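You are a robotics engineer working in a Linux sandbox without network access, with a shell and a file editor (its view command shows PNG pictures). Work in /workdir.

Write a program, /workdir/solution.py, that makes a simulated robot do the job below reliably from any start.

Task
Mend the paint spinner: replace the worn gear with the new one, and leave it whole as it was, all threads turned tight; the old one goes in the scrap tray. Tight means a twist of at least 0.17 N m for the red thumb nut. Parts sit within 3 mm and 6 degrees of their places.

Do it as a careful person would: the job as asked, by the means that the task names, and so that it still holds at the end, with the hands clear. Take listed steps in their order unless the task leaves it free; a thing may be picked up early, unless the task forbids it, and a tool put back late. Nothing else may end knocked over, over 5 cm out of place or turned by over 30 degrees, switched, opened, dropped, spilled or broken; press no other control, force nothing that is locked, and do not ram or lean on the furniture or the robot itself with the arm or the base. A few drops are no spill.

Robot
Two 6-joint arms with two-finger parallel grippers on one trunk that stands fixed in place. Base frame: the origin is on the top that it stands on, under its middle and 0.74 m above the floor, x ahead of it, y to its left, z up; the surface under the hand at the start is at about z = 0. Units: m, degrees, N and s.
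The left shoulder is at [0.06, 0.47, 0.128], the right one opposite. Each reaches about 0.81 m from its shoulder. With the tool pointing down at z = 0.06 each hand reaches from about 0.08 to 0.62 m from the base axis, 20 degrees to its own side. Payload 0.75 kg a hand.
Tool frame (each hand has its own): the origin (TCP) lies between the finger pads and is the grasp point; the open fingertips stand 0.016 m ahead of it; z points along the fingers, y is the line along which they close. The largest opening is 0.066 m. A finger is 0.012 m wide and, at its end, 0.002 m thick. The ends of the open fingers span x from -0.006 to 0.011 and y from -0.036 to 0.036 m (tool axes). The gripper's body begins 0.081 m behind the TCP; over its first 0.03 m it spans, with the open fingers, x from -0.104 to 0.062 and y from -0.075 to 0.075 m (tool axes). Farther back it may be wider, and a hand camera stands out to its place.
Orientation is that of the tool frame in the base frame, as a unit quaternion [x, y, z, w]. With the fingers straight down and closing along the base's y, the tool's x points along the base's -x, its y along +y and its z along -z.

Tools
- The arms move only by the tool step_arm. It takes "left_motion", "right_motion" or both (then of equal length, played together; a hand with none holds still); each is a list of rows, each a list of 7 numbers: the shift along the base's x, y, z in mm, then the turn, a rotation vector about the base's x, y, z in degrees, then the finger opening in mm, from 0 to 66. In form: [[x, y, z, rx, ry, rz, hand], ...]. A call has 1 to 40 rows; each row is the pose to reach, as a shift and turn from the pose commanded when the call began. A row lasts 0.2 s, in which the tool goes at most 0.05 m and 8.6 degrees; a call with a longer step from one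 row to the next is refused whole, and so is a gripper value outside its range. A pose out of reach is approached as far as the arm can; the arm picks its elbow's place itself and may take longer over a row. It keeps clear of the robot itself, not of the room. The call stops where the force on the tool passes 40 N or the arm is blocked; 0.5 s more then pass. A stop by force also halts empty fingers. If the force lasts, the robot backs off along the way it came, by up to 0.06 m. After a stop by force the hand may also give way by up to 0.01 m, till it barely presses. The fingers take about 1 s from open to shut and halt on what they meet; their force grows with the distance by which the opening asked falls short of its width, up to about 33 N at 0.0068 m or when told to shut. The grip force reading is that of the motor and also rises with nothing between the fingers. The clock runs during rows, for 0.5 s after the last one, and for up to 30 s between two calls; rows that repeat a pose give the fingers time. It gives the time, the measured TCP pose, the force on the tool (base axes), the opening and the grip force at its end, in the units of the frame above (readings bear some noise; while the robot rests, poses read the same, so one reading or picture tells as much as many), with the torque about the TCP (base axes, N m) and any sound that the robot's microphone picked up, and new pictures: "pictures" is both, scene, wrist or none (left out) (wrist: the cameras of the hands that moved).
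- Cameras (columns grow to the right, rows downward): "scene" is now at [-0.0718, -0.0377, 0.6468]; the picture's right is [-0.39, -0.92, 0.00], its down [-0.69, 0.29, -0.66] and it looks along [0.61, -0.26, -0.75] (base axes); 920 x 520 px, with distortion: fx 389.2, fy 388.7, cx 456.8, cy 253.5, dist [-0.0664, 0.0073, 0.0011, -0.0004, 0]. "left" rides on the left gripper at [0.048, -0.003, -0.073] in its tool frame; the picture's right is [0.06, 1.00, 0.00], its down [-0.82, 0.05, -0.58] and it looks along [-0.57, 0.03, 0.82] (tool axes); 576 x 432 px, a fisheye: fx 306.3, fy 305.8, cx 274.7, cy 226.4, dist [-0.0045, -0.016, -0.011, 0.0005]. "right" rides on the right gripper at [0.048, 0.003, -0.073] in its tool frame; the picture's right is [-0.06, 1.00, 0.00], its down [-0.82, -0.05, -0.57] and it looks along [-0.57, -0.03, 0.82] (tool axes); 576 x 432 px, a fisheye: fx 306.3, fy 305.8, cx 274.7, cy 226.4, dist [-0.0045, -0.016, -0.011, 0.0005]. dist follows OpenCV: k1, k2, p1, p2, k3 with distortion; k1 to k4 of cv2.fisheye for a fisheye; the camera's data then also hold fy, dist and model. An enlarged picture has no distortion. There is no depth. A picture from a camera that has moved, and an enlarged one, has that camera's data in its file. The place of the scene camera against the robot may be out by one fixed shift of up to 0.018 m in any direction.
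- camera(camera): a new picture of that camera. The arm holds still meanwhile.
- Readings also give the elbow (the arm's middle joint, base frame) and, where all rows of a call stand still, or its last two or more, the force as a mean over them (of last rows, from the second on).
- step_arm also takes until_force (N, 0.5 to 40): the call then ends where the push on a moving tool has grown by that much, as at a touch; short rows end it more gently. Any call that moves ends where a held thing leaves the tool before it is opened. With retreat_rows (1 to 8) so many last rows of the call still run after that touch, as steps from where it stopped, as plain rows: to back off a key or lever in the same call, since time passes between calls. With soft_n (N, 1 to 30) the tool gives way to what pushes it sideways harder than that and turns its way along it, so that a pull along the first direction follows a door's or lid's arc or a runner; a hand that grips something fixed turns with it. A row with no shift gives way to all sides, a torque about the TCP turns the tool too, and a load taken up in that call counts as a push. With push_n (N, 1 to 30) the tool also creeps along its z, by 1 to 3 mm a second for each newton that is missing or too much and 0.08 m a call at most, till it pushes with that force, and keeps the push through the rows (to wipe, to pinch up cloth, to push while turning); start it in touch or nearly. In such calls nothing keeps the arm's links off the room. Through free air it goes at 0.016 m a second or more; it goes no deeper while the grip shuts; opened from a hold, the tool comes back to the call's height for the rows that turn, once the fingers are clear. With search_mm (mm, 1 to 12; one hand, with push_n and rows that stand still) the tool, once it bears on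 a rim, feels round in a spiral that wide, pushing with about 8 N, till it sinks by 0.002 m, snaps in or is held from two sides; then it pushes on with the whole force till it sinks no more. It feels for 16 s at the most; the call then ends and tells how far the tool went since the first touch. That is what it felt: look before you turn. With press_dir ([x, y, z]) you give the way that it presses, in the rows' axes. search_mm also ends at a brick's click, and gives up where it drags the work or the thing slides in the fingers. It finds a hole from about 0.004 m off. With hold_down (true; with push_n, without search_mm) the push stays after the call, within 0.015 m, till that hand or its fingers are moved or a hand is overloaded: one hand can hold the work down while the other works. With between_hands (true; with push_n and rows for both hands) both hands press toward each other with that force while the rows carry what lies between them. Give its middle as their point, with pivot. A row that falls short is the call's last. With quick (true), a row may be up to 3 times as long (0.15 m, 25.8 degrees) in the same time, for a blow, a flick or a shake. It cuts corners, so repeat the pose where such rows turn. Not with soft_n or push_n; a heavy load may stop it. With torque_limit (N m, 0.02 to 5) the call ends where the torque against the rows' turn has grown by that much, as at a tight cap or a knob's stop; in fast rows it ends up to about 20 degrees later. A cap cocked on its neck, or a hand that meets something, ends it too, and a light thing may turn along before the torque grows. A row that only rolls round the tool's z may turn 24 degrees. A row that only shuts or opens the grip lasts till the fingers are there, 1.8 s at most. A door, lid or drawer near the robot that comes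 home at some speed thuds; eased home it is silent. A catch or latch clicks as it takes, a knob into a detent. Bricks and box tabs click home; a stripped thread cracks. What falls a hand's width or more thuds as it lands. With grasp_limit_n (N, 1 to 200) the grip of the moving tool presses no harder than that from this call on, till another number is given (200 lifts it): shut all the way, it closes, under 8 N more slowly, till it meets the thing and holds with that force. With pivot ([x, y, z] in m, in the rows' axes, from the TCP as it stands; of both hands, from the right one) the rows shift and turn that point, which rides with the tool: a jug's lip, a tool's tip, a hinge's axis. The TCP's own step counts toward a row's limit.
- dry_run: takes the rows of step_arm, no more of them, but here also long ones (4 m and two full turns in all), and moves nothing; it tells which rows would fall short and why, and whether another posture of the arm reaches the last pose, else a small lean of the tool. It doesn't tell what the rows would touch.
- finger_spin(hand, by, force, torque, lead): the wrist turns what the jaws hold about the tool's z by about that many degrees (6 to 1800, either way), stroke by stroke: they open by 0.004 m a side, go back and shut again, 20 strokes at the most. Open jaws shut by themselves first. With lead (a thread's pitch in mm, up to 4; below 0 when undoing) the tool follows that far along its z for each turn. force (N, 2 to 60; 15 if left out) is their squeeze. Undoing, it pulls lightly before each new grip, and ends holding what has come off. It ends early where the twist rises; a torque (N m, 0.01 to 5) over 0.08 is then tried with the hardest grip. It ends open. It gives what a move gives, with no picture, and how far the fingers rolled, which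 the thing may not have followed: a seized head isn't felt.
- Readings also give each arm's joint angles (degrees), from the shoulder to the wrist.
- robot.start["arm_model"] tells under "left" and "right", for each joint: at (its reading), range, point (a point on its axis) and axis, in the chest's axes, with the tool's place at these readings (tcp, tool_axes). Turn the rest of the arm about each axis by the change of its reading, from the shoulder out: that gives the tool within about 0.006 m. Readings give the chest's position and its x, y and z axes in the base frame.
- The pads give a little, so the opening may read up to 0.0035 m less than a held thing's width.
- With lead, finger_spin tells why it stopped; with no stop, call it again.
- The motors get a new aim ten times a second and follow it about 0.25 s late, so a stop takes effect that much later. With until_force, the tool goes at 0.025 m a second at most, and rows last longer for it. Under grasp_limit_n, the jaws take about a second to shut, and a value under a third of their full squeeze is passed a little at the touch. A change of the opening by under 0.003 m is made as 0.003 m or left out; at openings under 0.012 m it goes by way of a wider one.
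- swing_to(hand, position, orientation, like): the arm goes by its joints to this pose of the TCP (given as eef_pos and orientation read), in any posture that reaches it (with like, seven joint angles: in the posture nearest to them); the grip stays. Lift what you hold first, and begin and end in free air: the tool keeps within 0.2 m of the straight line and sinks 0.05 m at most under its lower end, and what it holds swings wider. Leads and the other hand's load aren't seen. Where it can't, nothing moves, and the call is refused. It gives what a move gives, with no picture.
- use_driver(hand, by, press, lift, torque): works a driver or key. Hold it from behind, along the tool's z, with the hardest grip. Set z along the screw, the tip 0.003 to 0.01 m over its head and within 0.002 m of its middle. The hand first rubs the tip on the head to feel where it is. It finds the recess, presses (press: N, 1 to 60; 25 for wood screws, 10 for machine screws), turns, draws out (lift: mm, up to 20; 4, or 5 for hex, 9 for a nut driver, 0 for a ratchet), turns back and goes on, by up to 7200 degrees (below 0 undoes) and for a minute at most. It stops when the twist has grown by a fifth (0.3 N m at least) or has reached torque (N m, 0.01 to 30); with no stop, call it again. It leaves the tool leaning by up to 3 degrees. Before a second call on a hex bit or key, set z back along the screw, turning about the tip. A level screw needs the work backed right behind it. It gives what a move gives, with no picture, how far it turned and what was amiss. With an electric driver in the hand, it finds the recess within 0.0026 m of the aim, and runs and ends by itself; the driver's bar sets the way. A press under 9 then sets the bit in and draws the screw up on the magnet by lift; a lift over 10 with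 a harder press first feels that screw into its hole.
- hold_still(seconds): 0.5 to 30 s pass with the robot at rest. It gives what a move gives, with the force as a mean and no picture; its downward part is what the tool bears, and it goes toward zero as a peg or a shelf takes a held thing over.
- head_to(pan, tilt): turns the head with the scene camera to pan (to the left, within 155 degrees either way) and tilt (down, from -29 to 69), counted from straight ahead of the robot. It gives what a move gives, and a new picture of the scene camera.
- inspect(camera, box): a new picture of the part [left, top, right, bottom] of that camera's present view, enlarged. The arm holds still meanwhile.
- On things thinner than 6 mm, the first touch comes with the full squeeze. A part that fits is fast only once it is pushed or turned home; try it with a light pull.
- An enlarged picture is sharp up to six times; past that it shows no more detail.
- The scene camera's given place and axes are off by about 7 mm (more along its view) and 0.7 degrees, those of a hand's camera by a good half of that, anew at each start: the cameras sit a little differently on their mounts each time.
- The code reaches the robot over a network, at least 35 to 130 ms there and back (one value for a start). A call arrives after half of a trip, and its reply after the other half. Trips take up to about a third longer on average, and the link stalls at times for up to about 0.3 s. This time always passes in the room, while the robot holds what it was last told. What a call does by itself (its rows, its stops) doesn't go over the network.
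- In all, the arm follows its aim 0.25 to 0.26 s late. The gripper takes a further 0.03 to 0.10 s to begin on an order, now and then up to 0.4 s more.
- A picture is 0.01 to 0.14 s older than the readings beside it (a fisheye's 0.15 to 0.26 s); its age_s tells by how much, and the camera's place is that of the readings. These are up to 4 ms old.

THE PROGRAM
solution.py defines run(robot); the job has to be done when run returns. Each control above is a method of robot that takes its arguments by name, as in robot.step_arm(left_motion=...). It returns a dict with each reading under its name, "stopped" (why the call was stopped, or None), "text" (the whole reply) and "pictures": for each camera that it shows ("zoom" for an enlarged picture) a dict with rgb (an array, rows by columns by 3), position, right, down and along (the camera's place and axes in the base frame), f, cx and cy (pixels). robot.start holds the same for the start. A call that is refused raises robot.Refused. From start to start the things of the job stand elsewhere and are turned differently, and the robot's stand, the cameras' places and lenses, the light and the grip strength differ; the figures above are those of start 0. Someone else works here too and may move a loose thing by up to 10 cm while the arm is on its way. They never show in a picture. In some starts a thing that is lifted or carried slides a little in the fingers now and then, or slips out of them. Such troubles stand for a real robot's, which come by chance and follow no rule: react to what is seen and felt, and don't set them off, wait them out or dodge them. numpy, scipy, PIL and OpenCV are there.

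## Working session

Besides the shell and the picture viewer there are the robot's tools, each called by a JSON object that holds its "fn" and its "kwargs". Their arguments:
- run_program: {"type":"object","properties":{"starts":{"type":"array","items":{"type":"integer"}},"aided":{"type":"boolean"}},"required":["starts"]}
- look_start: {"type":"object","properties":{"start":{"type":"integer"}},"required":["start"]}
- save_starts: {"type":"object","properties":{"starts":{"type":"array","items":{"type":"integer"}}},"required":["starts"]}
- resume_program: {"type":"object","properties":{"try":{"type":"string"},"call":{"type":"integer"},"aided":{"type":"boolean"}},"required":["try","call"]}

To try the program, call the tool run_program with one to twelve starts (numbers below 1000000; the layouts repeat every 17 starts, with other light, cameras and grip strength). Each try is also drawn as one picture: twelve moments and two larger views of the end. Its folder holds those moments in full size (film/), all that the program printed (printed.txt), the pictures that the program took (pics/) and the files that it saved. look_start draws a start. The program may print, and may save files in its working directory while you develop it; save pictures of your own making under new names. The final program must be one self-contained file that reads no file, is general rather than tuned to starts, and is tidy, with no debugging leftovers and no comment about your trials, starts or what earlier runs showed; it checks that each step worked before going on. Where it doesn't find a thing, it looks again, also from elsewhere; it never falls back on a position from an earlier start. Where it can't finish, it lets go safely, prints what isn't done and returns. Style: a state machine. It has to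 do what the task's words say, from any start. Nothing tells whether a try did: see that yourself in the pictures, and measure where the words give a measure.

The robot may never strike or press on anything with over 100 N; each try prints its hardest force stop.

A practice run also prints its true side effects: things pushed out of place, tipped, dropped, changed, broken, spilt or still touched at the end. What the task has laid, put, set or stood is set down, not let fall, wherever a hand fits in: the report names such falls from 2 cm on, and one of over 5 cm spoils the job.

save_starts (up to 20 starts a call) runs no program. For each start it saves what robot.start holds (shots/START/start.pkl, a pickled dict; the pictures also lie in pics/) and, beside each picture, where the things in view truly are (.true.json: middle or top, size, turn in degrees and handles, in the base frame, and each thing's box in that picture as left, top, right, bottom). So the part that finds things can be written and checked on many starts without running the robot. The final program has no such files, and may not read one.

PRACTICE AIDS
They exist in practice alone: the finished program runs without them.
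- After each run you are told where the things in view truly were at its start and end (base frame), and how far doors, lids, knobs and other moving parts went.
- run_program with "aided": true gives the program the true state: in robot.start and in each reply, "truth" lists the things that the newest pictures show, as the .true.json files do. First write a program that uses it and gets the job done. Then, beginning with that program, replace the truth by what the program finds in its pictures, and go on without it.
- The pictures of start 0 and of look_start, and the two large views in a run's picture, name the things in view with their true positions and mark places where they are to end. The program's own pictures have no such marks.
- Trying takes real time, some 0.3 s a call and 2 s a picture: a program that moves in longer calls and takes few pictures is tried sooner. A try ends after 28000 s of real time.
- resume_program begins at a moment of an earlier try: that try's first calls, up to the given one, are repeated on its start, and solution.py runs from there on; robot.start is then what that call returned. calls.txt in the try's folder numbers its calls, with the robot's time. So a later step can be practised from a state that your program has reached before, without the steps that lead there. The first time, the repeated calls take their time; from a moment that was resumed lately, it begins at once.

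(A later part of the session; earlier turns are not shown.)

{"fn": "run_program", "kwargs": {"starts": [119,120,122,108,110,111,112,115,118,113,123,109]}}

```text
start 119: the program ran to its end; ended at 661 s after 453 calls; force stops 0; side effects: none; picture: runs/041_start119/film.png
truly, at the start (base frame, m): paint spinner base middle [0.298, -0.077, 0.049], turned -97.0 degrees; new gear middle [0.44, -0.135, 0.019], turned -151.0 degrees; orange gear bridge middle [0.298, -0.077, 0.053], turned -97.0 degrees; grey platter middle [0.298, -0.077, 0.068], turned -97.0 degrees; red thumb nut middle [0.298, -0.077, 0.085], turned -97.0 degrees; spinner scrap top [0.303, -0.295, 0.012], turned -70.0 degrees; scrap tray middle [0.303, -0.295, 0.021], turned -70.0 degrees; brown work board middle [0.35, -0.132, 0.004], turned -90.0 degrees
truly, at the end (base frame, m): paint spinner base middle [0.299, -0.078, 0.049], turned -98.0 degrees; new gear middle [0.294, -0.111, 0.036], turned -110.0 degrees; orange gear bridge middle [0.299, -0.078, 0.053], turned -98.0 degrees; grey platter middle [0.299, -0.078, 0.068], turned -68.0 degrees; red thumb nut middle [0.299, -0.078, 0.085], turned 172.0 degrees; worn gear middle [0.303, -0.295, 0.023], turned -147.0 degrees; spinner scrap top [0.303, -0.295, 0.012], turned -70.0 degrees; scrap tray middle [0.303, -0.295, 0.021], turned -70.0 degrees; brown work board middle [0.35, -0.132, 0.004], turned -90.0 degrees
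3] q7 118.5 tw 0.09
[433 634s]     roll [301.  -77.9  98.1] e [-0.59 -0.2   0.3  -0.13  0.15  0.64] w 22.4 F [-1.4, -2.3, 0.4] q7 130.3 tw 0.08
[434 634s]     roll [301. -78.  98.] e [-0.59 -0.2   0.23 -0.16  0.19  0.76] w 22.4 F [1.3, 1.8, -0.2] q7 142.2 tw 0.11
[435 635s]     roll [301.1 -78.   98. ] e [-0.49 -0.2   0.27 -0.12  0.16  0.76] w 22.4 F [1.7, 3.8, -1.3] q7 154.2 tw 0.16
[436 636s]     roll [301.1 -78.1  98. ] e [-0.49 -0.3   0.3  -0.08  0.14  1.  ] w 22.4 F [2.1, 2.6, 0.5] q7 165.9 tw 0.24
[437 637s]     grip [301.1 -78.2  98.1] e [-0.49 -0.4   0.4  -0.08  0.14  0.27] w 34.4 F [0.4, 0.0, -0.8] q7 166.6 tw 0.06
[438 640s]     roll [300.8 -78.3  98.4] e [-0.79 -0.5   0.69 -0.21  0.29 -0.67] w 34.4 F [-0.7, -1.5, -1.3] q7 -159.4 tw -0.03
[439 642s]     grip [301.7 -77.6  98.2] e [ 0.11  0.2   0.51  0.11  0.04 -0.19] w 23.2 F [1.3, 1.4, 0.5] q7 -159.9 tw 0.05
[440 642s]     roll [301.9 -77.5  98.2] e [0.31 0.3  0.52 0.14 0.04 0.67] w 23.2 F [0.9, 0.0, -0.1] q7 -157.7 tw 0.18
[441 643s]     roll [302.6 -77.5  98.1] e [ 1.    0.3   0.46  0.07 -0.21  0.63] w 22.4 F [4.7, 7.0, 0.5] q7 -145.6 tw 0.29
[442 644s]     roll [302.6 -77.5  98.1] e [ 1.01  0.3   0.47  0.21 -0.19  0.73] w 22.4 F [4.6, 6.1, 0.4] q7 -142.8 tw 0.32
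[443 645s]     roll [302.6 -77.6  98.1] e [ 1.    0.2   0.48  0.12 -0.2   0.94] w 22.4 F [3.4, 4.3, 0.3] q7 -139.9 tw 0.35
[444 646s]     roll [302.5 -77.7  98.2] e [ 0.9   0.1   0.59  0.14 -0.19  1.17] w 22.4 F [3.4, 3.6, -1.3] q7 -137.2 tw 0.38
[445 647s]     roll [302.5 -77.7  98.2] e [ 0.9   0.1   0.59  0.17 -0.19  0.94] w 22.4 F [1.0, -0.7, -0.6] q7 -134.0 tw 0.35
[447 649s]     grip [302.4 -78.3  98.2] e [-0.1  -0.6  -0.01 -0.12  0.1  -0.11] w 44.4 F [0.5, 0.1, -1.0] q7 -133.9 tw -0.01
[448 650s]     move [302.5 -78.2 136.6] e [-0.07 -0.51  2.66  0.13 -0.23 -0.04] w 44.4 F [0.5, 1.1, 0.2]
[449 650s]   see platter m 1.00 [301.5 -78.1  57.8] tilt [-0.   0.1] yaw -98.3 d [ 0.2 -0.3  0. ] 0.1s
[450 650s]   see red nut m 0.89 [301.3 -78.1  78.5] tilt [ 0.  -0.2] yaw -104.7 d [ 0.2 -0.2 -0.5] 0.3s
The nut has taken a twist of 0.25 N m.
[450 650s] STATE PUT_BACK  real 2317
[451 657s]     move [303.4 -75.  134.9] e [ 0.6   0.9   0.96 -0.04 -0.09  0.05] w 44.4 F [4.5, 6.1, 0.9]
[452 657s]   see platter m 1.00 [301.  -77.9  57.6] tilt [0. 0.] yaw -98.3 d [-0.5  0.2 -0.2] 0.1s
[452 657s] STATE LEAVE  real 2328
[453 661s]     move [ 288.7 -458.5  231.4] e [-1.71  1.46  1.38  0.1   0.02 -0.1 ] w 44.4 F [1.0, 2.1, 0.1]
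The spinner is mended.

start 120: the program ran to its end; ended at 886 s after 575 calls; force stops 0; side effects: none; picture: runs/041_start120/film.png
truly, at the start (base frame, m): paint spinner base middle [0.408, -0.03, 0.049], turned -80.0 degrees; new gear middle [0.396, -0.226, 0.019], turned -151.0 degrees; grey platter middle [0.408, -0.03, 0.068], turned -80.0 degrees; red thumb nut middle [0.408, -0.03, 0.085], turned -80.0 degrees; spinner scrap top [0.372, -0.323, 0.012], turned -90.0 degrees; brown work board middle [0.353, -0.048, 0.004], turned -90.0 degrees; scrap tray middle [0.372, -0.323, 0.021], turned -90.0 degrees; leaflet middle [0.629, -0.127, 0.133], turned -91.0 degrees
truly, at the end (base frame, m): paint spinner base middle [0.406, -0.036, 0.049], turned -84.0 degrees; new gear middle [0.409, -0.069, 0.036], turned -113.0 degrees; orange gear bridge middle [0.406, -0.036, 0.053], turned -84.0 degrees; grey platter middle [0.406, -0.035, 0.068], turned -24.0 degrees; red thumb nut middle [0.406, -0.036, 0.085], turned 176.0 degrees; worn gear middle [0.369, -0.322, 0.023], turned -157.0 degrees; spinner scrap top [0.372, -0.323, 0.012], turned -90.0 degrees; scrap tray middle [0.372, -0.323, 0.021], turned -90.0 degrees
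2.8 -88.4  98.7] e [-0.98  1.1   2.39  0.14 -0.09  1.17] w 22.3 F [1.9, 1.6, 0.3] q7 127.0 tw 0.41
[553 855s]     grip [362.4 -89.3  98.9] e [-0.4  -0.9   0.13 -0.27  0.22 -0.09] w 44.4 F [1.8, 2.2, -0.4] q7 127.0 tw -0.12
[554 857s]     move [361.3 -91.3 139.6] e [-1.48 -2.82  5.53 -0.08 -0.1  -0.04] w 44.4 F [-5.5, -8.1, -3.1]
[555 857s]   see platter m 1.00 [363.8 -90.5  57.4] tilt [-0. -0.] yaw -85.3 d [-0.8 -3.7 -0.3] 0.1s
[556 857s]   see red nut m 0.94 [363.6 -90.7  77.7] tilt [-0.  -0.2] yaw -81.2 d [-1.  -2.9 -2.2] 0.5s
The nut has taken a twist of 0.27 N m.
[556 857s] STATE PUT_BACK  real 2886
[557 863s]     move [365.6 -88.9 134.4] e [ 0.29 -0.39  0.35 -0.31  0.09 -0.06] w 44.4 F [7.9, 9.2, 1.4]
[558 863s]   see platter m 0.98 [363.8 -90.1  56. ] tilt [-0. -0.] yaw -85.4 d [ 0.   0.3 -1.3] 0.1s
[559 865s]     move [360.1 -93.9 137.1] e [-1.18 -0.46  3.29  0.15 -0.01 -0.06] w 53.4 F [1.3, 0.7, -1.0]
[560 868s]     settle [363.5 -87.7 101.9] e [-1.83  0.43  1.68 -0.15  0.1   0.07] w 53.4 F [-0.2, 2.0, -1.2]
[561 868s]   see platter m 0.98 [362.6 -91.   57.5] tilt [0.1 0.2] yaw -85.4 d [-1.2 -0.8  1.5] 0.1s
[562 870s]     press [363.5 -88.3  86.6] e [-1.19  0.67  1.34  0.12  0.01  0.14] w 53.4 F [-2.6, -1.7, 1.7]
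[563 870s]     press [363.2 -88.6  83.7] e [-1.37  0.5   0.48 -0.05  0.08  0.14] w 53.4 F [-4.6, -2.7, 0.5]
[565 873s]     grip [363.5 -90.8  83.7] e [ 0.3  -2.11 -0.04 -0.57  0.12  0.09] w 30.7 F [-0.5, -1.1, -0.2] q7 -0.8 tw -0.02
[566 874s]     press [383.4 -64.1  83.3] e [-1.09 -7.67 -0.41 -1.62  1.02 -0.28] w 30.6 F [-14.4, -18.5, 1.4]
[567 874s]   see platter m 0.98 [383.1 -64.3  57.3] tilt [0.2 0.3] yaw -84.2 d [1.1 0.5 0.1] 0.1s
[568 876s]     press [402.  -36.   83.4] e [ 0.4  -8.11 -0.32 -1.49  0.84 -0.22] w 30.6 F [-15.4, -21.4, 0.8]
[569 876s]   see platter m 0.97 [401.8 -36.2  57.5] tilt [-0.1 -0. ] yaw -85.0 d [-0.  -0.   0.1] 0.2s
[571 878s]     grip [401.6 -36.6  82.2] e [-0.4  -0.6  -1.18 -0.15  0.06 -0.  ] w 52.6 F [8.1, 9.8, 0.2] q7 1.2 tw -0.03
[572 880s]     move [401.3 -36.6 136.4] e [-0.75 -0.57  2.28  0.08 -0.24  0.12] w 52.6 F [-4.1, -5.9, -2.6]
[573 882s]     move [401.6 -38.2 133.7] e [ 1.08 -0.39 -0.25 -0.01  0.05  0.05] w 52.6 F [5.1, 6.3, 2.6]
[574 882s]   see platter m 0.94 [401.7 -36.   57.5] tilt [-0.   0.1] yaw -84.8 d [-0.2  0.2  0. ] 0.1s
[574 882s] STATE LEAVE  real 2972
[575 886s]     move [ 289.3 -458.9  231.2] e [-0.86  0.97  1.24 -0.12  0.25 -0.21] w 52.6 F [-1.3, -0.1, -1.9]
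The spinner is mended.

start 122: the program ran to its end; ended at 726 s after 499 calls; force stops 0; side effects: none; picture: runs/041_start122/film.png
truly, at the start (base frame, m): paint spinner base middle [0.397, -0.027, 0.049], turned -92.0 degrees; new gear middle [0.4, -0.163, 0.019], turned -78.0 degrees; grey platter middle [0.397, -0.027, 0.068], turned -92.0 degrees; red thumb nut middle [0.397, -0.027, 0.085], turned -92.0 degrees; spinner scrap top [0.37, -0.279, 0.012], turned -88.0 degrees; scrap tray middle [0.37, -0.279, 0.021], turned -88.0 degrees; brown work board middle [0.342, -0.005, 0.004], turned -88.0 degrees; leaflet middle [0.621, -0.047, 0.133], turned -90.0 degrees
truly, at the end (base frame, m): paint spinner base middle [0.391, -0.023, 0.049], turned -98.0 degrees; new gear middle [0.386, -0.057, 0.036], turned -40.0 degrees; orange gear bridge middle [0.391, -0.023, 0.053], turned -98.0 degrees; grey platter middle [0.391, -0.024, 0.068], turned -68.0 degrees; red thumb nut middle [0.391, -0.023, 0.085], turned -158.0 degrees; worn gear middle [0.369, -0.278, 0.023], turned -151.0 degrees; spinner scrap top [0.37, -0.279, 0.012], turned -88.0 degrees; scrap tray middle [0.37, -0.279, 0.021], turned -88.0 degrees; brown work board middle [0.342, -0.005, 0.004], turned -88.0 degrees
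]     move [306.2 -44.6 138.9] e [ 0.46  0.96  2.87  0.33 -0.14 -0.03] w 44.2 F [3.3, 5.4, 1.6]
[477 694s]   see platter m 1.00 [304.7 -46.3  59.6] tilt [-0.1  0.1] yaw -97.8 d [ 2.3 -4.4 -0. ] 0.2s
[478 694s]   see red nut m 0.93 [304.7 -46.2  80.5] tilt [-0.3 -0.1] yaw -94.9 d [ 2.4 -5.  -0.8] 0.6s
The nut has taken a twist of 0.26 N m.
[478 694s] STATE PUT_BACK  real 2518
[479 700s]     move [306.  -44.1 138.4] e [ 0.08 -0.07  2.36 -0.02 -0.22  0.01] w 44.2 F [4.3, 6.4, 2.2]
[480 700s]   see platter m 1.00 [304.7 -45.7  59.6] tilt [-0.1 -0.1] yaw -97.8 d [-0.   0.6 -0. ] 0.2s
[481 702s]     move [302.5 -47.4 139.4] e [-0.37  0.73  3.62  0.45 -0.34  0.14] w 53.2 F [3.9, 6.7, 2.1]
[482 705s]     settle [305.6 -44.1 104.1] e [-0.52 -0.53  0.35 -0.07  0.06  0.05] w 53.2 F [-0.2, 0.8, -2.6]
[483 705s]   see platter m 1.00 [304.3 -46.   59.4] tilt [ 0.1 -0.1] yaw -97.8 d [-0.5 -0.3 -0.2] 0.2s
[484 706s]     press [304.9 -45.4  87.4] e [-0.76 -0.87  0.39 -0.28  0.06 -0.01] w 53.2 F [-5.5, -9.4, -0.9]
[485 707s]     press [305.  -45.8  86.8] e [-0.6  -1.17  1.19 -0.19  0.08 -0.  ] w 53.2 F [-3.9, -6.1, 0.5]
[487 710s]     grip [304.3 -46.2  87.1] e [-0.69 -0.4   0.3  -0.2   0.15 -0.  ] w 31.6 F [-2.0, -3.7, -0.5] q7 8.2 tw -0.00
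[488 712s]     press [336.3 -37.6  86.2] e [-24.41  12.1   -0.61   0.06   1.36   2.25] w 31.6 F [-15.2, -9.6, -0.7]
[489 712s]   see platter m 0.98 [335.4 -38.2  59.3] tilt [0.1 0. ] yaw -98.6 d [-0.2 -0.9  0.9] 0.2s
[490 714s]     press [370.4 -32.4  86.3] e [-22.05  11.29  -0.53   0.03   1.27   1.98] w 31.6 F [-16.0, -11.7, 0.0]
[491 714s]   see platter m 0.98 [369.5 -33.2  59.5] tilt [0.1 0. ] yaw -98.7 d [-0.1 -0.1  0.1] 0.1s
[492 715s]     press [394.5 -26.5  86.3] e [-26.31  14.86  -0.54  -0.31   1.51   2.26] w 31.6 F [-18.4, -13.4, -0.2]
[493 715s]   see platter m 0.99 [393.4 -27.5  59.5] tilt [0.1 0.1] yaw -98.2 d [-0.1 -0.1  0. ] 0.1s
[495 718s]     grip [394.7 -26.5  86.5] e [ 0.2  -0.    0.2  -0.06  0.1  -0.  ] w 53.4 F [7.1, 8.7, 0.7] q7 -3.8 tw 0.03
[496 719s]     move [393.9 -27.9 140.5] e [-0.69 -1.49  4.52  0.07 -0.14  0.04] w 53.4 F [-5.5, -7.7, -2.9]
[497 721s]     move [393.  -30.3 137.7] e [ 1.18 -0.54  1.9   0.32 -0.22  0.27] w 53.4 F [4.0, 5.4, 1.1]
[498 721s]   see platter m 1.00 [393.8 -27.5  59.2] tilt [ 0.  -0.1] yaw -98.2 d [ 0.3  0.  -0.3] 0.1s
[498 721s] STATE LEAVE  real 2630
[499 726s]     move [ 288.8 -459.4  231.4] e [-1.29  0.55  1.35 -0.04 -0.16 -0.01] w 53.4 F [-0.4, 1.4, -0.3]
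The spinner is mended.

start 108: the program ran to its end; ended at 790 s after 504 calls; force stops 0; side effects: none; picture: runs/041_start108/film.png
truly, at the start (base frame, m): paint spinner base middle [0.277, -0.009, 0.049], turned -58.0 degrees; new gear middle [0.416, -0.181, 0.019], turned -28.0 degrees; grey platter middle [0.277, -0.009, 0.068], turned -58.0 degrees; red thumb nut middle [0.277, -0.009, 0.085], turned -58.0 degrees; spinner scrap top [0.36, -0.306, 0.012], turned -88.0 degrees; brown work board middle [0.332, -0.032, 0.004], turned -88.0 degrees; scrap tray middle [0.36, -0.306, 0.021], turned -88.0 degrees; leaflet middle [0.62, -0.07, 0.133], turned -91.0 degrees
truly, at the end (base frame, m): paint spinner base middle [0.276, -0.01, 0.049], turned -58.0 degrees; new gear middle [0.294, -0.039, 0.036], turned 51.0 degrees; orange gear bridge middle [0.276, -0.01, 0.053], turned -58.0 degrees; grey platter middle [0.276, -0.01, 0.068], turned 0.0 degrees; red thumb nut middle [0.276, -0.01, 0.085], turned -160.0 degrees; worn gear middle [0.357, -0.306, 0.023], turned -154.0 degrees; spinner scrap top [0.36, -0.306, 0.012], turned -88.0 degrees; scrap tray middle [0.36, -0.306, 0.021], turned -88.0 degrees; brown work board middle [0.332, -0.032, 0.004], turned -88.0 degrees
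 tw 0.09
[483 764s]     roll [281.  -11.2  99.6] e [ 0.4   0.    0.82  0.13 -0.04  0.19] w 22.2 F [4.0, 6.6, 0.4] q7 58.7 tw 0.08
[484 764s]     roll [281.  -11.3  99.5] e [ 0.39 -0.09  0.76  0.1  -0.21  0.39] w 22.2 F [0.8, -0.5, 0.4] q7 70.6 tw 0.10
[485 765s]     roll [281.  -11.5  99.5] e [ 0.39 -0.29  0.8   0.05 -0.24  0.39] w 22.2 F [4.5, 6.9, 0.8] q7 82.6 tw 0.08
[486 766s]     roll [280.9 -11.6  99.5] e [ 0.29 -0.39  0.82  0.01 -0.14  0.29] w 22.2 F [0.7, -0.5, 0.3] q7 94.7 tw 0.11
[487 767s]     roll [280.8 -11.7  99.6] e [ 0.2  -0.5   0.95 -0.   -0.02  0.18] w 22.2 F [-0.8, -0.3, 0.1] q7 106.8 tw 0.10
[488 768s]     roll [280.7 -11.8  99.5] e [ 0.09 -0.59  0.89 -0.11 -0.1   0.18] w 22.2 F [-3.6, -7.0, -0.8] q7 118.8 tw 0.13
[489 769s]     roll [280.5 -11.8  99.5] e [-0.1  -0.59  0.91 -0.18 -0.05  0.56] w 22.2 F [-3.7, -8.5, -1.0] q7 130.5 tw 0.14
[490 769s]     roll [280.4 -11.9  99.5] e [-0.21 -0.69  0.95 -0.23 -0.13  0.52] w 22.2 F [-0.6, -2.0, -0.6] q7 142.6 tw 0.24
[491 770s]     roll [280.3 -11.9  99.5] e [-0.3  -0.69  0.96 -0.13 -0.02  0.26] w 22.2 F [-1.1, -2.7, 0.0] q7 145.8 tw 0.27
[492 771s]     roll [280.3 -11.9  99.5] e [-0.31 -0.69  0.97 -0.19 -0.08  0.67] w 22.2 F [-0.8, -2.4, -0.5] q7 148.4 tw 0.28
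[493 772s]     roll [280.4 -11.8  99.3] e [-0.21 -0.59  0.77 -0.33 -0.06  0.67] w 22.2 F [-2.4, -4.8, 0.1] q7 151.4 tw 0.36
[494 773s]     roll [280.4 -11.8  99.3] e [-0.2  -0.59  0.77 -0.22  0.05  0.59] w 22.2 F [-2.8, -6.3, -0.1] q7 154.4 tw 0.36
[495 774s]     roll [280.3 -11.8  99.3] e [-0.3  -0.59  0.78 -0.28 -0.01  0.91] w 22.2 F [-3.6, -9.6, -1.3] q7 157.2 tw 0.42
[497 776s]     grip [280.3 -12.1  99.5] e [-0.   -0.3   0.2  -0.08 -0.08 -0.08] w 44.2 F [-1.2, -1.8, -3.1] q7 157.3 tw 0.01
[498 777s]     move [279.9 -13.  137.8] e [-0.48 -1.21  3.29  0.32 -0.18 -0.07] w 44.2 F [1.6, 2.2, 0.6]
[499 777s]   see platter m 1.00 [279.7 -11.5  58.1] tilt [0. 0.] yaw -59.7 d [-0.6 -0.3  0.2] 0.2s
[500 777s]   see red nut m 0.94 [280.2 -11.1  78.7] tilt [-0.1 -0.3] yaw -66.7 d [-0.5 -0.3 -1.8] 0.3s
The nut has taken a twist of 0.27 N m.
[500 777s] STATE PUT_BACK  real 2679
[502 785s]     move [280.9  -7.1 136.7] e [ 0.08  2.11  2.19  0.38 -0.09 -0.07] w 44.2 F [5.7, 9.7, 2.6]
[503 785s]   see platter m 1.00 [279.8 -11.5  58.1] tilt [-0.   0.1] yaw -59.6 d [ 0.1 -0.1 -0.1] 0.2s
[503 785s] STATE LEAVE  real 2692
[504 790s]     move [ 288.7 -460.2  233.5] e [-1.29 -0.21  3.47  0.18 -0.42 -0.43] w 44.2 F [0.6, -0.1, -0.3]
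The spinner is mended.

start 110: the program ran to its end; ended at 738 s after 492 calls; force stops 0; side effects: none; picture: runs/041_start110/film.png
truly, at the start (base frame, m): paint spinner base middle [0.308, -0.044, 0.049], turned -92.0 degrees; new gear middle [0.434, -0.018, 0.019], turned 69.0 degrees; grey platter middle [0.308, -0.044, 0.068], turned -92.0 degrees; red thumb nut middle [0.308, -0.044, 0.085], turned -92.0 degrees; spinner scrap top [0.334, -0.288, 0.012], turned -36.0 degrees; scrap tray middle [0.334, -0.288, 0.021], turned -36.0 degrees; brown work board middle [0.349, -0.056, 0.004], turned -89.0 degrees; leaflet middle [0.617, -0.047, 0.133], turned -90.0 degrees
truly, at the end (base frame, m): paint spinner base middle [0.312, -0.05, 0.049], turned -98.0 degrees; new gear middle [0.307, -0.084, 0.036], turned -170.0 degrees; orange gear bridge middle [0.312, -0.05, 0.053], turned -98.0 degrees; grey platter middle [0.312, -0.051, 0.068], turned -68.0 degrees; red thumb nut middle [0.312, -0.05, 0.085], turned -69.0 degrees; worn gear middle [0.333, -0.29, 0.023], turned -149.0 degrees; spinner scrap top [0.334, -0.288, 0.012], turned -36.0 degrees; scrap tray middle [0.334, -0.288, 0.021], turned -36.0 degrees
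q7 -1.3 tw 0.08
[472 715s]     roll [315.6 -51.9 100.9] e [ 0.03 -1.41  2.23 -0.24  0.46  0.75] w 22.4 F [-3.9, -6.8, 0.0] q7 10.0 tw 0.11
[473 716s]     roll [315.2 -51.7 100.8] e [-0.38 -1.21  2.07 -0.21  0.43  0.6 ] w 22.4 F [-1.0, -3.0, 0.3] q7 22.2 tw 0.11
[474 716s]     roll [315.  -51.4 100.8] e [-0.58 -0.9   2.11 -0.18  0.3   1.  ] w 22.4 F [-2.0, -3.0, 0.2] q7 33.9 tw 0.14
[475 717s]     roll [314.9 -51.1 101.1] e [-0.68 -0.6   2.45 -0.08  0.32  0.82] w 22.4 F [-2.6, -3.3, -0.7] q7 46.1 tw 0.11
[476 718s]     roll [314.9 -50.8 101.1] e [-0.68 -0.3   2.49  0.    0.33  0.66] w 22.4 F [-1.5, -3.7, -0.3] q7 58.2 tw 0.12
[477 719s]     roll [315.  -50.3 101. ] e [-0.58  0.2   2.43  0.07  0.35  0.59] w 22.4 F [1.9, 2.7, 0.6] q7 70.3 tw 0.14
[478 720s]     roll [315.1 -50.  101. ] e [-0.48  0.5   2.47  0.11  0.26  0.62] w 22.4 F [2.1, 1.6, 0.2] q7 82.3 tw 0.17
[479 721s]     roll [314.9 -50.  101. ] e [-0.68  0.5   2.51  0.12  0.19  1.1 ] w 22.4 F [0.1, 0.0, 0.3] q7 93.8 tw 0.30
[480 722s]     roll [314.9 -50.  101.1] e [-0.68  0.5   2.62  0.17  0.22  0.91] w 22.4 F [-2.0, -2.3, -0.6] q7 97.0 tw 0.29
[481 722s]     roll [314.9 -49.9 101.1] e [-0.68  0.61  2.62  0.07  0.18  1.12] w 22.4 F [-0.6, -2.1, 0.0] q7 99.9 tw 0.36
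[482 723s]     roll [314.8 -49.8 101.1] e [-0.78  0.71  2.63  0.11  0.21  1.03] w 22.4 F [0.8, 2.7, -0.1] q7 102.9 tw 0.39
[483 724s]     roll [314.8 -49.7 101.1] e [-0.79  0.81  2.65  0.11  0.13  1.42] w 22.4 F [2.4, 2.0, -0.6] q7 105.6 tw 0.40
[484 725s]     roll [314.7 -49.5 101.1] e [-0.88  1.    2.65  0.2   0.27  1.24] w 22.4 F [1.4, -0.8, -0.3] q7 108.7 tw 0.40
[486 727s]     grip [313.9 -51.  101.3] e [-0.8  -1.5   0.16 -0.41  0.2   0.  ] w 44.4 F [-1.5, -3.4, -2.4] q7 108.7 tw -0.06
[487 728s]     move [313.8 -50.  138.4] e [-0.89 -0.5   3.13 -0.06  0.15 -0.04] w 44.4 F [-0.9, 0.1, -1.0]
[488 728s]   see platter m 0.99 [316.2 -51.7  59. ] tilt [-0.  0.] yaw -98.4 d [-0.2 -0.5 -0. ] 0.1s
[489 728s]   see red nut m 0.92 [316.3 -51.1  79.5] tilt [ 0.1 -0. ] yaw -105.8 d [-0.3 -0.7 -1.6] 0.3s
The nut has taken a twist of 0.26 N m.
[489 728s] STATE PUT_BACK  real 2611
[490 734s]     move [317.1 -50.7 138.6] e [-0.37 -1.19  3.37 -0.16  0.08 -0.14] w 44.4 F [-0.3, 1.8, -0.2]
[491 734s]   see platter m 0.99 [316.2 -52.1  58.6] tilt [0.1 0.1] yaw -98.4 d [-0.  -0.4 -0.3] 0.1s
[491 734s] STATE LEAVE  real 2620
[492 738s]     move [ 289.6 -461.   231.3] e [-0.4  -0.96  1.32  0.14  0.17 -0.32] w 44.4 F [2.0, 0.1, 0.3]
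The spinner is mended.

start 111: the program ran to its end; ended at 783 s after 517 calls; force stops 0; side effects: none; picture: runs/041_start111/film.png
truly, at the start (base frame, m): paint spinner base middle [0.377, 0.034, 0.049], turned -76.0 degrees; new gear middle [0.352, -0.132, 0.019], turned 94.0 degrees; grey platter middle [0.377, 0.034, 0.068], turned -76.0 degrees; red thumb nut middle [0.377, 0.034, 0.085], turned -76.0 degrees; spinner scrap top [0.249, -0.232, 0.012], turned -21.0 degrees; scrap tray middle [0.249, -0.232, 0.021], turned -21.0 degrees; brown work board middle [0.328, -0.039, 0.004], turned -94.0 degrees; leaflet middle [0.617, -0.047, 0.133], turned -90.0 degrees
truly, at the end (base frame, m): paint spinner base middle [0.375, 0.037, 0.049], turned -81.0 degrees; new gear middle [0.379, 0.004, 0.036], turned 114.0 degrees; orange gear bridge middle [0.375, 0.037, 0.053], turned -81.0 degrees; grey platter middle [0.374, 0.037, 0.068], turned -51.0 degrees; red thumb nut middle [0.375, 0.037, 0.085], turned -105.0 degrees; worn gear middle [0.249, -0.233, 0.023], turned -132.0 degrees; spinner scrap top [0.249, -0.232, 0.012], turned -21.0 degrees; scrap tray middle [0.249, -0.232, 0.021], turned -21.0 degrees; brown work board middle [0.328, -0.039, 0.004], turned -94.0 degrees
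tter m 0.96 [285.9 -30.7  59.2] tilt [-0.1  0.1] yaw -82.1 d [ 0.4 -3.9  0. ] 0.2s
[494 745s]   see red nut m 0.90 [286.8 -29.9  79.9] tilt [-0.1 -0.1] yaw -72.8 d [ 1.2 -3.9 -1.7] 0.6s
The nut has taken a twist of 0.31 N m.
[494 745s] STATE PUT_BACK  real 2742
[496 752s]     move [286.2 -29.9 139.8] e [-0.73 -1.51  4.74  0.01 -0.01 -0.12] w 46.0 F [-4.3, -9.0, -2.1]
[497 752s]   see platter m 0.68 [286.  -30.4  58.8] tilt [-0.2  0.2] yaw -81.9 d [ 0.1  0.3 -0.3] 2.3s
[498 757s]     move [278.1 -43.4 138.1] e [ 0.89 -0.1   5.2   0.3  -0.28 -0.28] w 54.0 F [0.2, 1.1, -0.3]
[499 760s]     settle [285.8 -31.5 106.5] e [-0.03 -1.27  3.41  0.02 -0.01 -0.24] w 54.0 F [0.8, 2.1, -1.0]
[500 760s]   see platter m 0.81 [285.9 -30.   59.2] tilt [-0.1  0.1] yaw -81.9 d [-0.1  0.4  0.4] 0.2s
[501 762s]     press [284.8 -32.6  85.8] e [-0.52 -1.48 -1.17 -0.48  0.29 -0.23] w 54.0 F [-3.2, -8.3, -0.6]
[503 764s]     grip [284.1 -32.4  86.4] e [-0.69  0.21  0.6  -0.15  0.04 -0.01] w 31.0 F [1.0, 0.6, 0.7] q7 8.4 tw -0.03
[504 766s]     press [307.5 -12.3  85.6] e [-21.98   4.81  -0.2   -1.11   1.52   1.37] w 31.0 F [-15.4, -17.3, 3.1]
[505 766s]   see platter m 0.89 [308.  -11.1  59. ] tilt [0.1 0.2] yaw -79.8 d [-0.5 -0.8  0.6] 0.2s
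[506 768s]     press [333.5   6.   85.5] e [-20.76   5.23  -0.28  -0.65   1.37   1.82] w 30.8 F [-15.7, -17.2, 0.4]
[507 768s]   see platter m 0.86 [333.8   6.8  59. ] tilt [0.1 0.1] yaw -79.5 d [-0.4 -0.6  0.1] 0.1s
[508 770s]     press [358.4  23.5  85.2] e [-23.35   7.06  -0.56  -0.71   1.32   2.1 ] w 30.8 F [-17.5, -18.5, 0.3]
[509 770s]   see platter m 0.88 [358.7  24.2  58.8] tilt [-0.   0.1] yaw -81.5 d [-0.  -0.1  0. ] 0.1s
[510 772s]     press [379.9  33.3  85.2] e [-22.88  10.69  -0.57  -0.33   1.18   1.96] w 30.8 F [-16.1, -16.0, 0.6]
[511 772s]   see platter m 0.87 [380.2  34.   58.8] tilt [-0.  0.] yaw -82.0 d [-0.  -0.1  0. ] 0.1s
[513 774s]     grip [379.2  32.4  86.3] e [-0.67 -0.81  1.08 -0.44  0.28  0.08] w 52.6 F [-3.4, -6.1, -4.0] q7 4.0 tw -0.01
[514 776s]     move [379.6  31.9 140.6] e [-0.28 -1.37  5.47  0.06 -0.06  0.11] w 52.6 F [-5.7, -7.9, -2.6]
[515 777s]     move [370.8  19.8 138.1] e [-0.61 -0.55  5.27  0.29  0.01 -0.09] w 52.6 F [-2.2, -5.2, -2.2]
[516 777s]   see platter m 0.75 [380.4  33.7  58.7] tilt [-0.1 -0.1] yaw -81.9 d [ 0.3 -0.2 -0.1] 0.1s
[516 777s] STATE LEAVE  real 2869
[517 783s]     move [ 290.7 -459.8  232.4] e [ 0.44  0.25  2.41  0.19  0.02 -0.36] w 52.6 F [-0.9, 0.9, -0.9]
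The spinner is mended.

start 112: the program ran to its end; ended at 714 s after 481 calls; force stops 0; side effects: none; picture: runs/041_start112/film.png
truly, at the start (base frame, m): paint spinner base middle [0.271, -0.068, 0.049], turned -88.0 degrees; new gear middle [0.429, -0.192, 0.019], turned -115.0 degrees; grey platter middle [0.271, -0.068, 0.068], turned -88.0 degrees; red thumb nut middle [0.271, -0.068, 0.085], turned -88.0 degrees; spinner scrap top [0.363, -0.376, 0.012], turned -87.0 degrees; scrap tray middle [0.363, -0.376, 0.021], turned -87.0 degrees; brown work board middle [0.328, -0.103, 0.004], turned -87.0 degrees; leaflet middle [0.623, -0.054, 0.133], turned -91.0 degrees
truly, at the end (base frame, m): paint spinner base middle [0.271, -0.069, 0.049], turned -88.0 degrees; new gear middle [0.272, -0.103, 0.036], turned -66.0 degrees; orange gear bridge middle [0.271, -0.068, 0.053], turned -89.0 degrees; grey platter middle [0.271, -0.069, 0.068], turned -58.0 degrees; red thumb nut middle [0.271, -0.069, 0.085], turned -121.0 degrees; worn gear middle [0.366, -0.382, 0.023], turned -165.0 degrees; spinner scrap top [0.363, -0.376, 0.012], turned -87.0 degrees; scrap tray middle [0.363, -0.376, 0.021], turned -87.0 degrees; brown work board middle [0.328, -0.103, 0.004], turned -87.0 degrees
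, -0.3] q7 -1.8 tw 0.13
[461 689s]     roll [265.8 -65.9  97.7] e [ 0.42  0.52  1.37  0.47 -0.04  0.82] w 23.5 F [-0.7, -2.2, -0.8] q7 10.0 tw 0.10
[462 690s]     roll [265.9 -66.   97.7] e [0.52 0.42 1.41 0.37 0.   0.69] w 23.5 F [-1.2, -1.3, -0.4] q7 22.1 tw 0.13
[463 691s]     roll [265.9 -66.1  97.7] e [ 0.52  0.31  1.43  0.34 -0.16  1.08] w 23.5 F [-0.9, -1.2, 0.9] q7 33.9 tw 0.15
[464 692s]     roll [265.9 -66.2  97.7] e [ 0.52  0.22  1.47  0.36 -0.09  0.85] w 23.3 F [-0.3, -1.2, 0.7] q7 46.0 tw 0.12
[465 693s]     roll [265.9 -66.3  97.6] e [ 0.52  0.12  1.41  0.4  -0.02  0.78] w 23.3 F [2.3, 3.2, 1.0] q7 58.0 tw 0.16
[466 694s]     roll [265.9 -66.3  97.6] e [ 0.52  0.12  1.44  0.34 -0.08  0.74] w 23.3 F [0.9, -0.2, 0.0] q7 70.1 tw 0.17
[467 694s]     roll [264.8 -66.   97.4] e [-0.58  0.41  1.29  0.31  0.09  0.7 ] w 22.6 F [-0.2, -0.1, 0.3] q7 82.2 tw 0.21
[468 695s]     roll [264.8 -65.9  97.5] e [-0.57  0.52  1.42  0.41  0.12  0.79] w 22.3 F [-0.3, -1.1, -0.8] q7 94.1 tw 0.20
[469 696s]     roll [264.9 -65.8  97.5] e [-0.47  0.61  1.45  0.37  0.06  1.34] w 22.3 F [-0.7, -1.8, 0.2] q7 105.6 tw 0.31
[470 697s]     roll [265.1 -65.9  97.5] e [-0.37  0.51  1.45  0.3  -0.06  1.1 ] w 22.3 F [1.0, -0.7, -0.6] q7 108.9 tw 0.34
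[471 698s]     roll [265.1 -65.9  97.6] e [-0.37  0.5   1.55  0.24 -0.18  1.18] w 22.3 F [0.6, 0.8, 0.0] q7 111.9 tw 0.38
[472 699s]     roll [265.  -65.8  97.6] e [-0.47  0.6   1.56  0.28 -0.08  1.36] w 22.3 F [0.0, -1.0, 0.6] q7 114.7 tw 0.45
[473 700s]     roll [264.9 -65.7  97.6] e [-0.57  0.7   1.57  0.36 -0.15  1.28] w 22.3 F [0.7, -0.6, 0.7] q7 117.8 tw 0.45
[475 701s]     grip [264.8 -66.2  97.7] e [-0.01 -0.49  0.11 -0.2   0.11 -0.15] w 44.4 F [0.8, 0.7, -1.9] q7 117.9 tw 0.07
[476 703s]     move [264.3 -67.  135.8] e [-0.59 -1.25  1.03  0.01  0.03 -0.04] w 44.4 F [-2.2, -3.6, -2.2]
[477 703s]   see platter m 0.99 [265.5 -66.6  58.3] tilt [-0.1 -0. ] yaw -88.1 d [-0.4 -0.7  0.2] 0.2s
[478 703s]   see red nut m 0.90 [265.4 -66.2  78.8] tilt [-0.1 -0.1] yaw -97.4 d [-0.6 -0.6 -1.7] 0.3s
The nut has taken a twist of 0.28 N m.
[478 703s] STATE PUT_BACK  real 2511
[479 709s]     move [267.6 -63.8 136.9] e [1.09 0.65 2.16 0.08 0.04 0.19] w 44.4 F [2.0, 2.8, -0.6]
[480 709s]   see platter m 0.93 [265.4 -66.4  58.2] tilt [-0.  -0.1] yaw -88.1 d [-0.1  0.2 -0.1] 0.1s
[480 709s] STATE LEAVE  real 2522
[481 714s]     move [ 288.9 -458.4  229.2] e [-1.12  1.49 -0.84  0.24  0.08  0.  ] w 44.4 F [0.0, 2.2, -3.1]
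The spinner is mended.

start 115: the program ran to its end; ended at 820 s after 572 calls; force stops 0; side effects: none; picture: runs/041_start115/film.png
truly, at the start (base frame, m): paint spinner base middle [0.378, -0.043, 0.049], turned -103.0 degrees; new gear middle [0.38, -0.246, 0.019], turned -66.0 degrees; orange gear bridge middle [0.378, -0.043, 0.053], turned -103.0 degrees; grey platter middle [0.378, -0.043, 0.068], turned -103.0 degrees; red thumb nut middle [0.378, -0.043, 0.085], turned -103.0 degrees; worn gear middle [0.37, -0.076, 0.036], turned -103.0 degrees; spinner scrap top [0.356, -0.371, 0.012], turned -91.0 degrees; scrap tray middle [0.356, -0.371, 0.021], turned -91.0 degrees; brown work board middle [0.342, -0.095, 0.004], turned -91.0 degrees; leaflet middle [0.617, -0.047, 0.133], turned -90.0 degrees
truly, at the end (base frame, m): paint spinner base middle [0.377, -0.047, 0.049], turned -114.0 degrees; new gear middle [0.363, -0.078, 0.036], turned -41.0 degrees; orange gear bridge middle [0.377, -0.046, 0.053], turned -114.0 degrees; grey platter middle [0.377, -0.046, 0.068], turned -84.0 degrees; red thumb nut middle [0.377, -0.047, 0.085], turned 128.0 degrees; worn gear middle [0.356, -0.369, 0.023], turned -164.0 degrees; spinner scrap top [0.356, -0.37, 0.012], turned -91.0 degrees; scrap tray middle [0.356, -0.37, 0.021], turned -91.0 degrees; brown work board middle [0.342, -0.095, 0.004], turned -91.0 degrees
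 [363.4 -85.3 101. ] e [-0.89 -0.8   0.11 -0.24  0.09 -0.12] w 44.2 F [3.2, 4.1, -0.8] q7 -139.6 tw 0.02
[549 790s]     move [362.6 -86.4 138.5] e [-1.71 -1.86  3.41 -0.02 -0.02 -0.08] w 44.2 F [-3.0, -4.6, -1.4]
[550 790s]   see platter m 1.00 [362.3 -85.3  58.3] tilt [0.  0.2] yaw -114.9 d [ 0.8 -6.9 -0.2] 0.5s
[551 790s]   see red nut m 0.94 [362.5 -85.5  79. ] tilt [-0.   0.1] yaw -109.1 d [ 0.7 -6.7 -1.8] 0.6s
The nut has taken a twist of 0.29 N m.
[551 790s] STATE PUT_BACK  real 2771
[553 797s]     move [363.7 -83.1 137.4] e [-0.2  -0.06  2.27  0.05  0.16 -0.01] w 44.2 F [4.2, 4.9, 1.2]
[554 797s]   see platter m 1.00 [362.4 -84.7  58.5] tilt [ 0.1 -0. ] yaw -114.9 d [0.1 0.6 0.2] 0.1s
[555 799s]     move [364.2 -82.5 136.9] e [ 0.16  0.26  1.76  0.   -0.06 -0.06] w 53.2 F [4.2, 6.4, 0.0]
[556 802s]     settle [363.5 -83.6 104.4] e [-1.15 -1.83  1.82  0.01  0.12  0.19] w 53.2 F [-0.2, 0.8, -1.5]
[557 802s]   see platter m 1.00 [362.3 -84.6  58.4] tilt [0.1 0. ] yaw -114.9 d [-0.1  0.1 -0.2] 0.2s
[558 804s]     press [363.3 -84.5  87.4] e [-0.65 -1.84  1.52 -0.05  0.04 -0.14] w 53.2 F [-3.9, -3.9, 1.4]
[559 804s]     press [363.6 -84.   86.1] e [-0.25 -1.2   2.21  0.29 -0.15 -0.13] w 53.2 F [-2.1, -2.5, 1.2]
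[560 805s]     press [363.1 -85.2  82.8] e [-0.68 -2.32  0.15 -0.16  0.12 -0.13] w 53.2 F [-3.0, -5.4, 0.9]
[562 808s]     grip [362.  -85.2  83. ] e [-1.09  0.    0.2  -0.05  0.1  -0.  ] w 30.5 F [4.9, 6.5, 0.2] q7 -0.6 tw 0.02
[563 809s]     press [379.6 -57.6  82.9] e [ 0.19 -9.15  0.14 -1.7   0.76 -0.51] w 30.5 F [-14.5, -22.7, -0.1]
[564 809s]   see platter m 1.00 [379.5 -57.9  58.6] tilt [0.1 0.2] yaw -114.4 d [-0.1 -0.2  0.3] 0.1s
[565 810s]     press [382.3 -51.   83.1] e [  2.64 -11.57   0.33  -1.74   0.85  -0.84] w 30.5 F [-15.0, -23.1, 0.8]
[566 810s]   see platter m 1.00 [382.  -51.4  58.9] tilt [0.3 0.1] yaw -114.8 d [-0.1 -0.1  0.1] 0.1s
[568 813s]     grip [381.8 -52.   83.3] e [-0.5  -1.    0.21 -0.36  0.2  -0.11] w 52.6 F [-2.7, -2.7, -3.7] q7 1.5 tw -0.03
[569 814s]     move [381.4 -52.5 137.8] e [-0.88 -1.5   2.72  0.04 -0.2  -0.03] w 52.6 F [-4.7, -5.4, -2.0]
[570 816s]     move [383.  -49.7 135.6] e [-0.86 -0.51  0.44 -0.17  0.33  0.03] w 52.6 F [-2.6, -1.6, -1.9]
[571 816s]   see platter m 1.00 [382.1 -51.3  58.5] tilt [0.1 0. ] yaw -114.8 d [ 0.   0.  -0.3] 0.2s
[571 816s] STATE LEAVE  real 2841
[572 820s]     move [ 290.6 -461.8  233.2] e [ 0.57 -1.76  3.21 -0.13 -0.17 -0.24] w 52.6 F [2.3, 1.2, 1.3]
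The spinner is mended.

start 118: the program ran to its end; ended at 837 s after 549 calls; force stops 0; side effects: none; picture: runs/041_start118/film.png
truly, at the start (base frame, m): paint spinner base middle [0.381, 0.01, 0.049], turned -69.0 degrees; new gear middle [0.332, -0.159, 0.019], turned -79.0 degrees; grey platter middle [0.381, 0.01, 0.068], turned -69.0 degrees; red thumb nut middle [0.381, 0.01, 0.085], turned -69.0 degrees; spinner scrap top [0.353, -0.276, 0.012], turned 118.0 degrees; scrap tray middle [0.353, -0.276, 0.021], turned 118.0 degrees; brown work board middle [0.345, -0.035, 0.004], turned -91.0 degrees; leaflet middle [0.63, -0.052, 0.133], turned -89.0 degrees
truly, at the end (base frame, m): paint spinner base middle [0.374, 0.01, 0.049], turned -70.0 degrees; new gear middle [0.386, -0.022, 0.036], turned -21.0 degrees; orange gear bridge middle [0.374, 0.01, 0.053], turned -70.0 degrees; grey platter middle [0.375, 0.01, 0.068], turned -10.0 degrees; red thumb nut middle [0.374, 0.01, 0.085], turned 179.0 degrees; worn gear middle [0.353, -0.272, 0.023], turned -149.0 degrees; spinner scrap top [0.353, -0.276, 0.012], turned 118.0 degrees; scrap tray middle [0.353, -0.276, 0.021], turned 118.0 degrees; brown work board middle [0.345, -0.034, 0.004], turned -91.0 degrees
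04s]   see platter m 0.97 [288.4 -25.7  56.8] tilt [0.1 0.3] yaw -69.7 d [-0.4 -1.6 -0. ] 0.2s
[527 804s]   see red nut m 0.89 [288.9 -24.4  77.6] tilt [ 0.1 -0.1] yaw -68.1 d [ 0.8 -0.1 -1.7] 0.3s
The nut has taken a twist of 0.35 N m.
[527 804s] STATE PUT_BACK  real 2809
[528 810s]     move [290.9 -22.2 134.4] e [ 1.2   0.76  1.22  0.23 -0.2   0.46] w 44.5 F [3.3, 4.2, 0.6]
[529 810s]   see platter m 0.74 [288.6 -24.8  56.6] tilt [-0.2  0.2] yaw -69.5 d [ 0.2  0.8 -0.2] 0.1s
[530 812s]     move [282.4 -33.9 135.7] e [-0.1  -0.62  3.61  0.11 -0.24  0.4 ] w 53.4 F [-0.7, -1.8, -1.0]
[531 815s]     settle [289.8 -23.1 103.1] e [ 0.82  0.61  2.17  0.15 -0.08  0.08] w 53.4 F [2.0, 2.7, -0.7]
[532 815s]   see platter m 0.90 [288.8 -24.7  56.8] tilt [0.1 0. ] yaw -69.7 d [0.2 0.2 0.2] 0.1s
[533 816s]     press [289.4 -24.1  87.6] e [ 0.95  0.63  3.    0.24 -0.19  0.03] w 53.4 F [-1.7, -3.4, 0.8]
[534 817s]     press [289.  -24.6  85.2] e [ 0.62  0.28  2.59  0.04 -0.25  0.01] w 53.4 F [-1.3, -2.2, 2.0]
[535 818s]     press [289.3 -24.2  83.3] e [ 0.99  0.81  2.29  0.2  -0.34  0.01] w 53.4 F [0.1, -0.4, 2.0]
[537 820s]     grip [288.2 -25.4  83.2] e [-1.11 -1.19 -0.09 -0.32  0.34  0.12] w 31.2 F [1.2, 1.8, 0.1] q7 7.6 tw -0.03
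[538 822s]     press [309.3  -7.2  82.5] e [-30.24  10.23  -0.78  -0.62   1.68   2.81] w 30.8 F [-17.7, -16.0, 1.0]
[539 822s]   see platter m 0.89 [307.6  -9.7  56.9] tilt [0.3 0.1] yaw -75.5 d [-1.6 -3.1  0.8] 0.5s
[540 824s]     press [343.1   1.9  82.2] e [-19.68   5.41  -1.01  -0.85   1.19   1.37] w 30.8 F [-17.2, -17.6, 1.3]
[541 824s]   see platter m 0.90 [341.7  -0.9  56.8] tilt [0.1 0.3] yaw -71.0 d [-0.1 -0.2  0.1] 0.1s
[542 826s]     press [373.2  15.6  82.4] e [-20.9    7.96  -0.85  -0.61   1.15   1.78] w 30.8 F [-18.7, -17.4, 0.5]
[543 826s]   see platter m 0.87 [371.9  12.7  57. ] tilt [0.1 0. ] yaw -69.3 d [-0.  -0.1  0. ] 0.1s
[545 828s]     grip [372.9  15.1  82.3] e [-0.3  -0.5  -0.11 -0.16  0.05 -0.06] w 52.6 F [-1.5, -2.2, -1.8] q7 -9.9 tw 0.00
[546 830s]     move [373.7  16.1 135.9] e [ 0.45  0.5   2.8  -0.05 -0.22 -0.03] w 52.6 F [-1.7, -2.4, -2.1]
[547 832s]     move [368.1   3.5 133.6] e [ 1.31 -1.12  1.35 -0.3  -0.13  0.01] w 52.6 F [-5.9, -8.7, -4.1]
[548 832s]   see platter m 0.74 [371.6  13.2  56.9] tilt [-0.1 -0. ] yaw -69.2 d [-0.3  0.5 -0.1] 0.1s
[548 832s] STATE LEAVE  real 2918
[549 837s]     move [ 292.2 -461.6  231.2] e [ 2.4  -1.72  1.25 -0.26 -0.33  0.06] w 52.6 F [3.4, -0.5, 3.2]
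The spinner is mended.

start 113: the program ran to its end; ended at 553 s after 370 calls; force stops 0; side effects: spinner platter is still touched; picture: runs/041_start113/film.png
truly, at the start (base frame, m): paint spinner base middle [0.361, 0.011, 0.049], turned -115.0 degrees; new gear middle [0.336, -0.131, 0.019], turned 173.0 degrees; grey platter middle [0.361, 0.011, 0.068], turned -115.0 degrees; red thumb nut middle [0.361, 0.011, 0.085], turned -115.0 degrees; spinner scrap top [0.304, -0.275, 0.012], turned 174.0 degrees; scrap tray middle [0.304, -0.275, 0.021], turned 174.0 degrees; brown work board middle [0.347, -0.029, 0.004], turned -91.0 degrees; leaflet middle [0.624, -0.05, 0.133], turned -92.0 degrees
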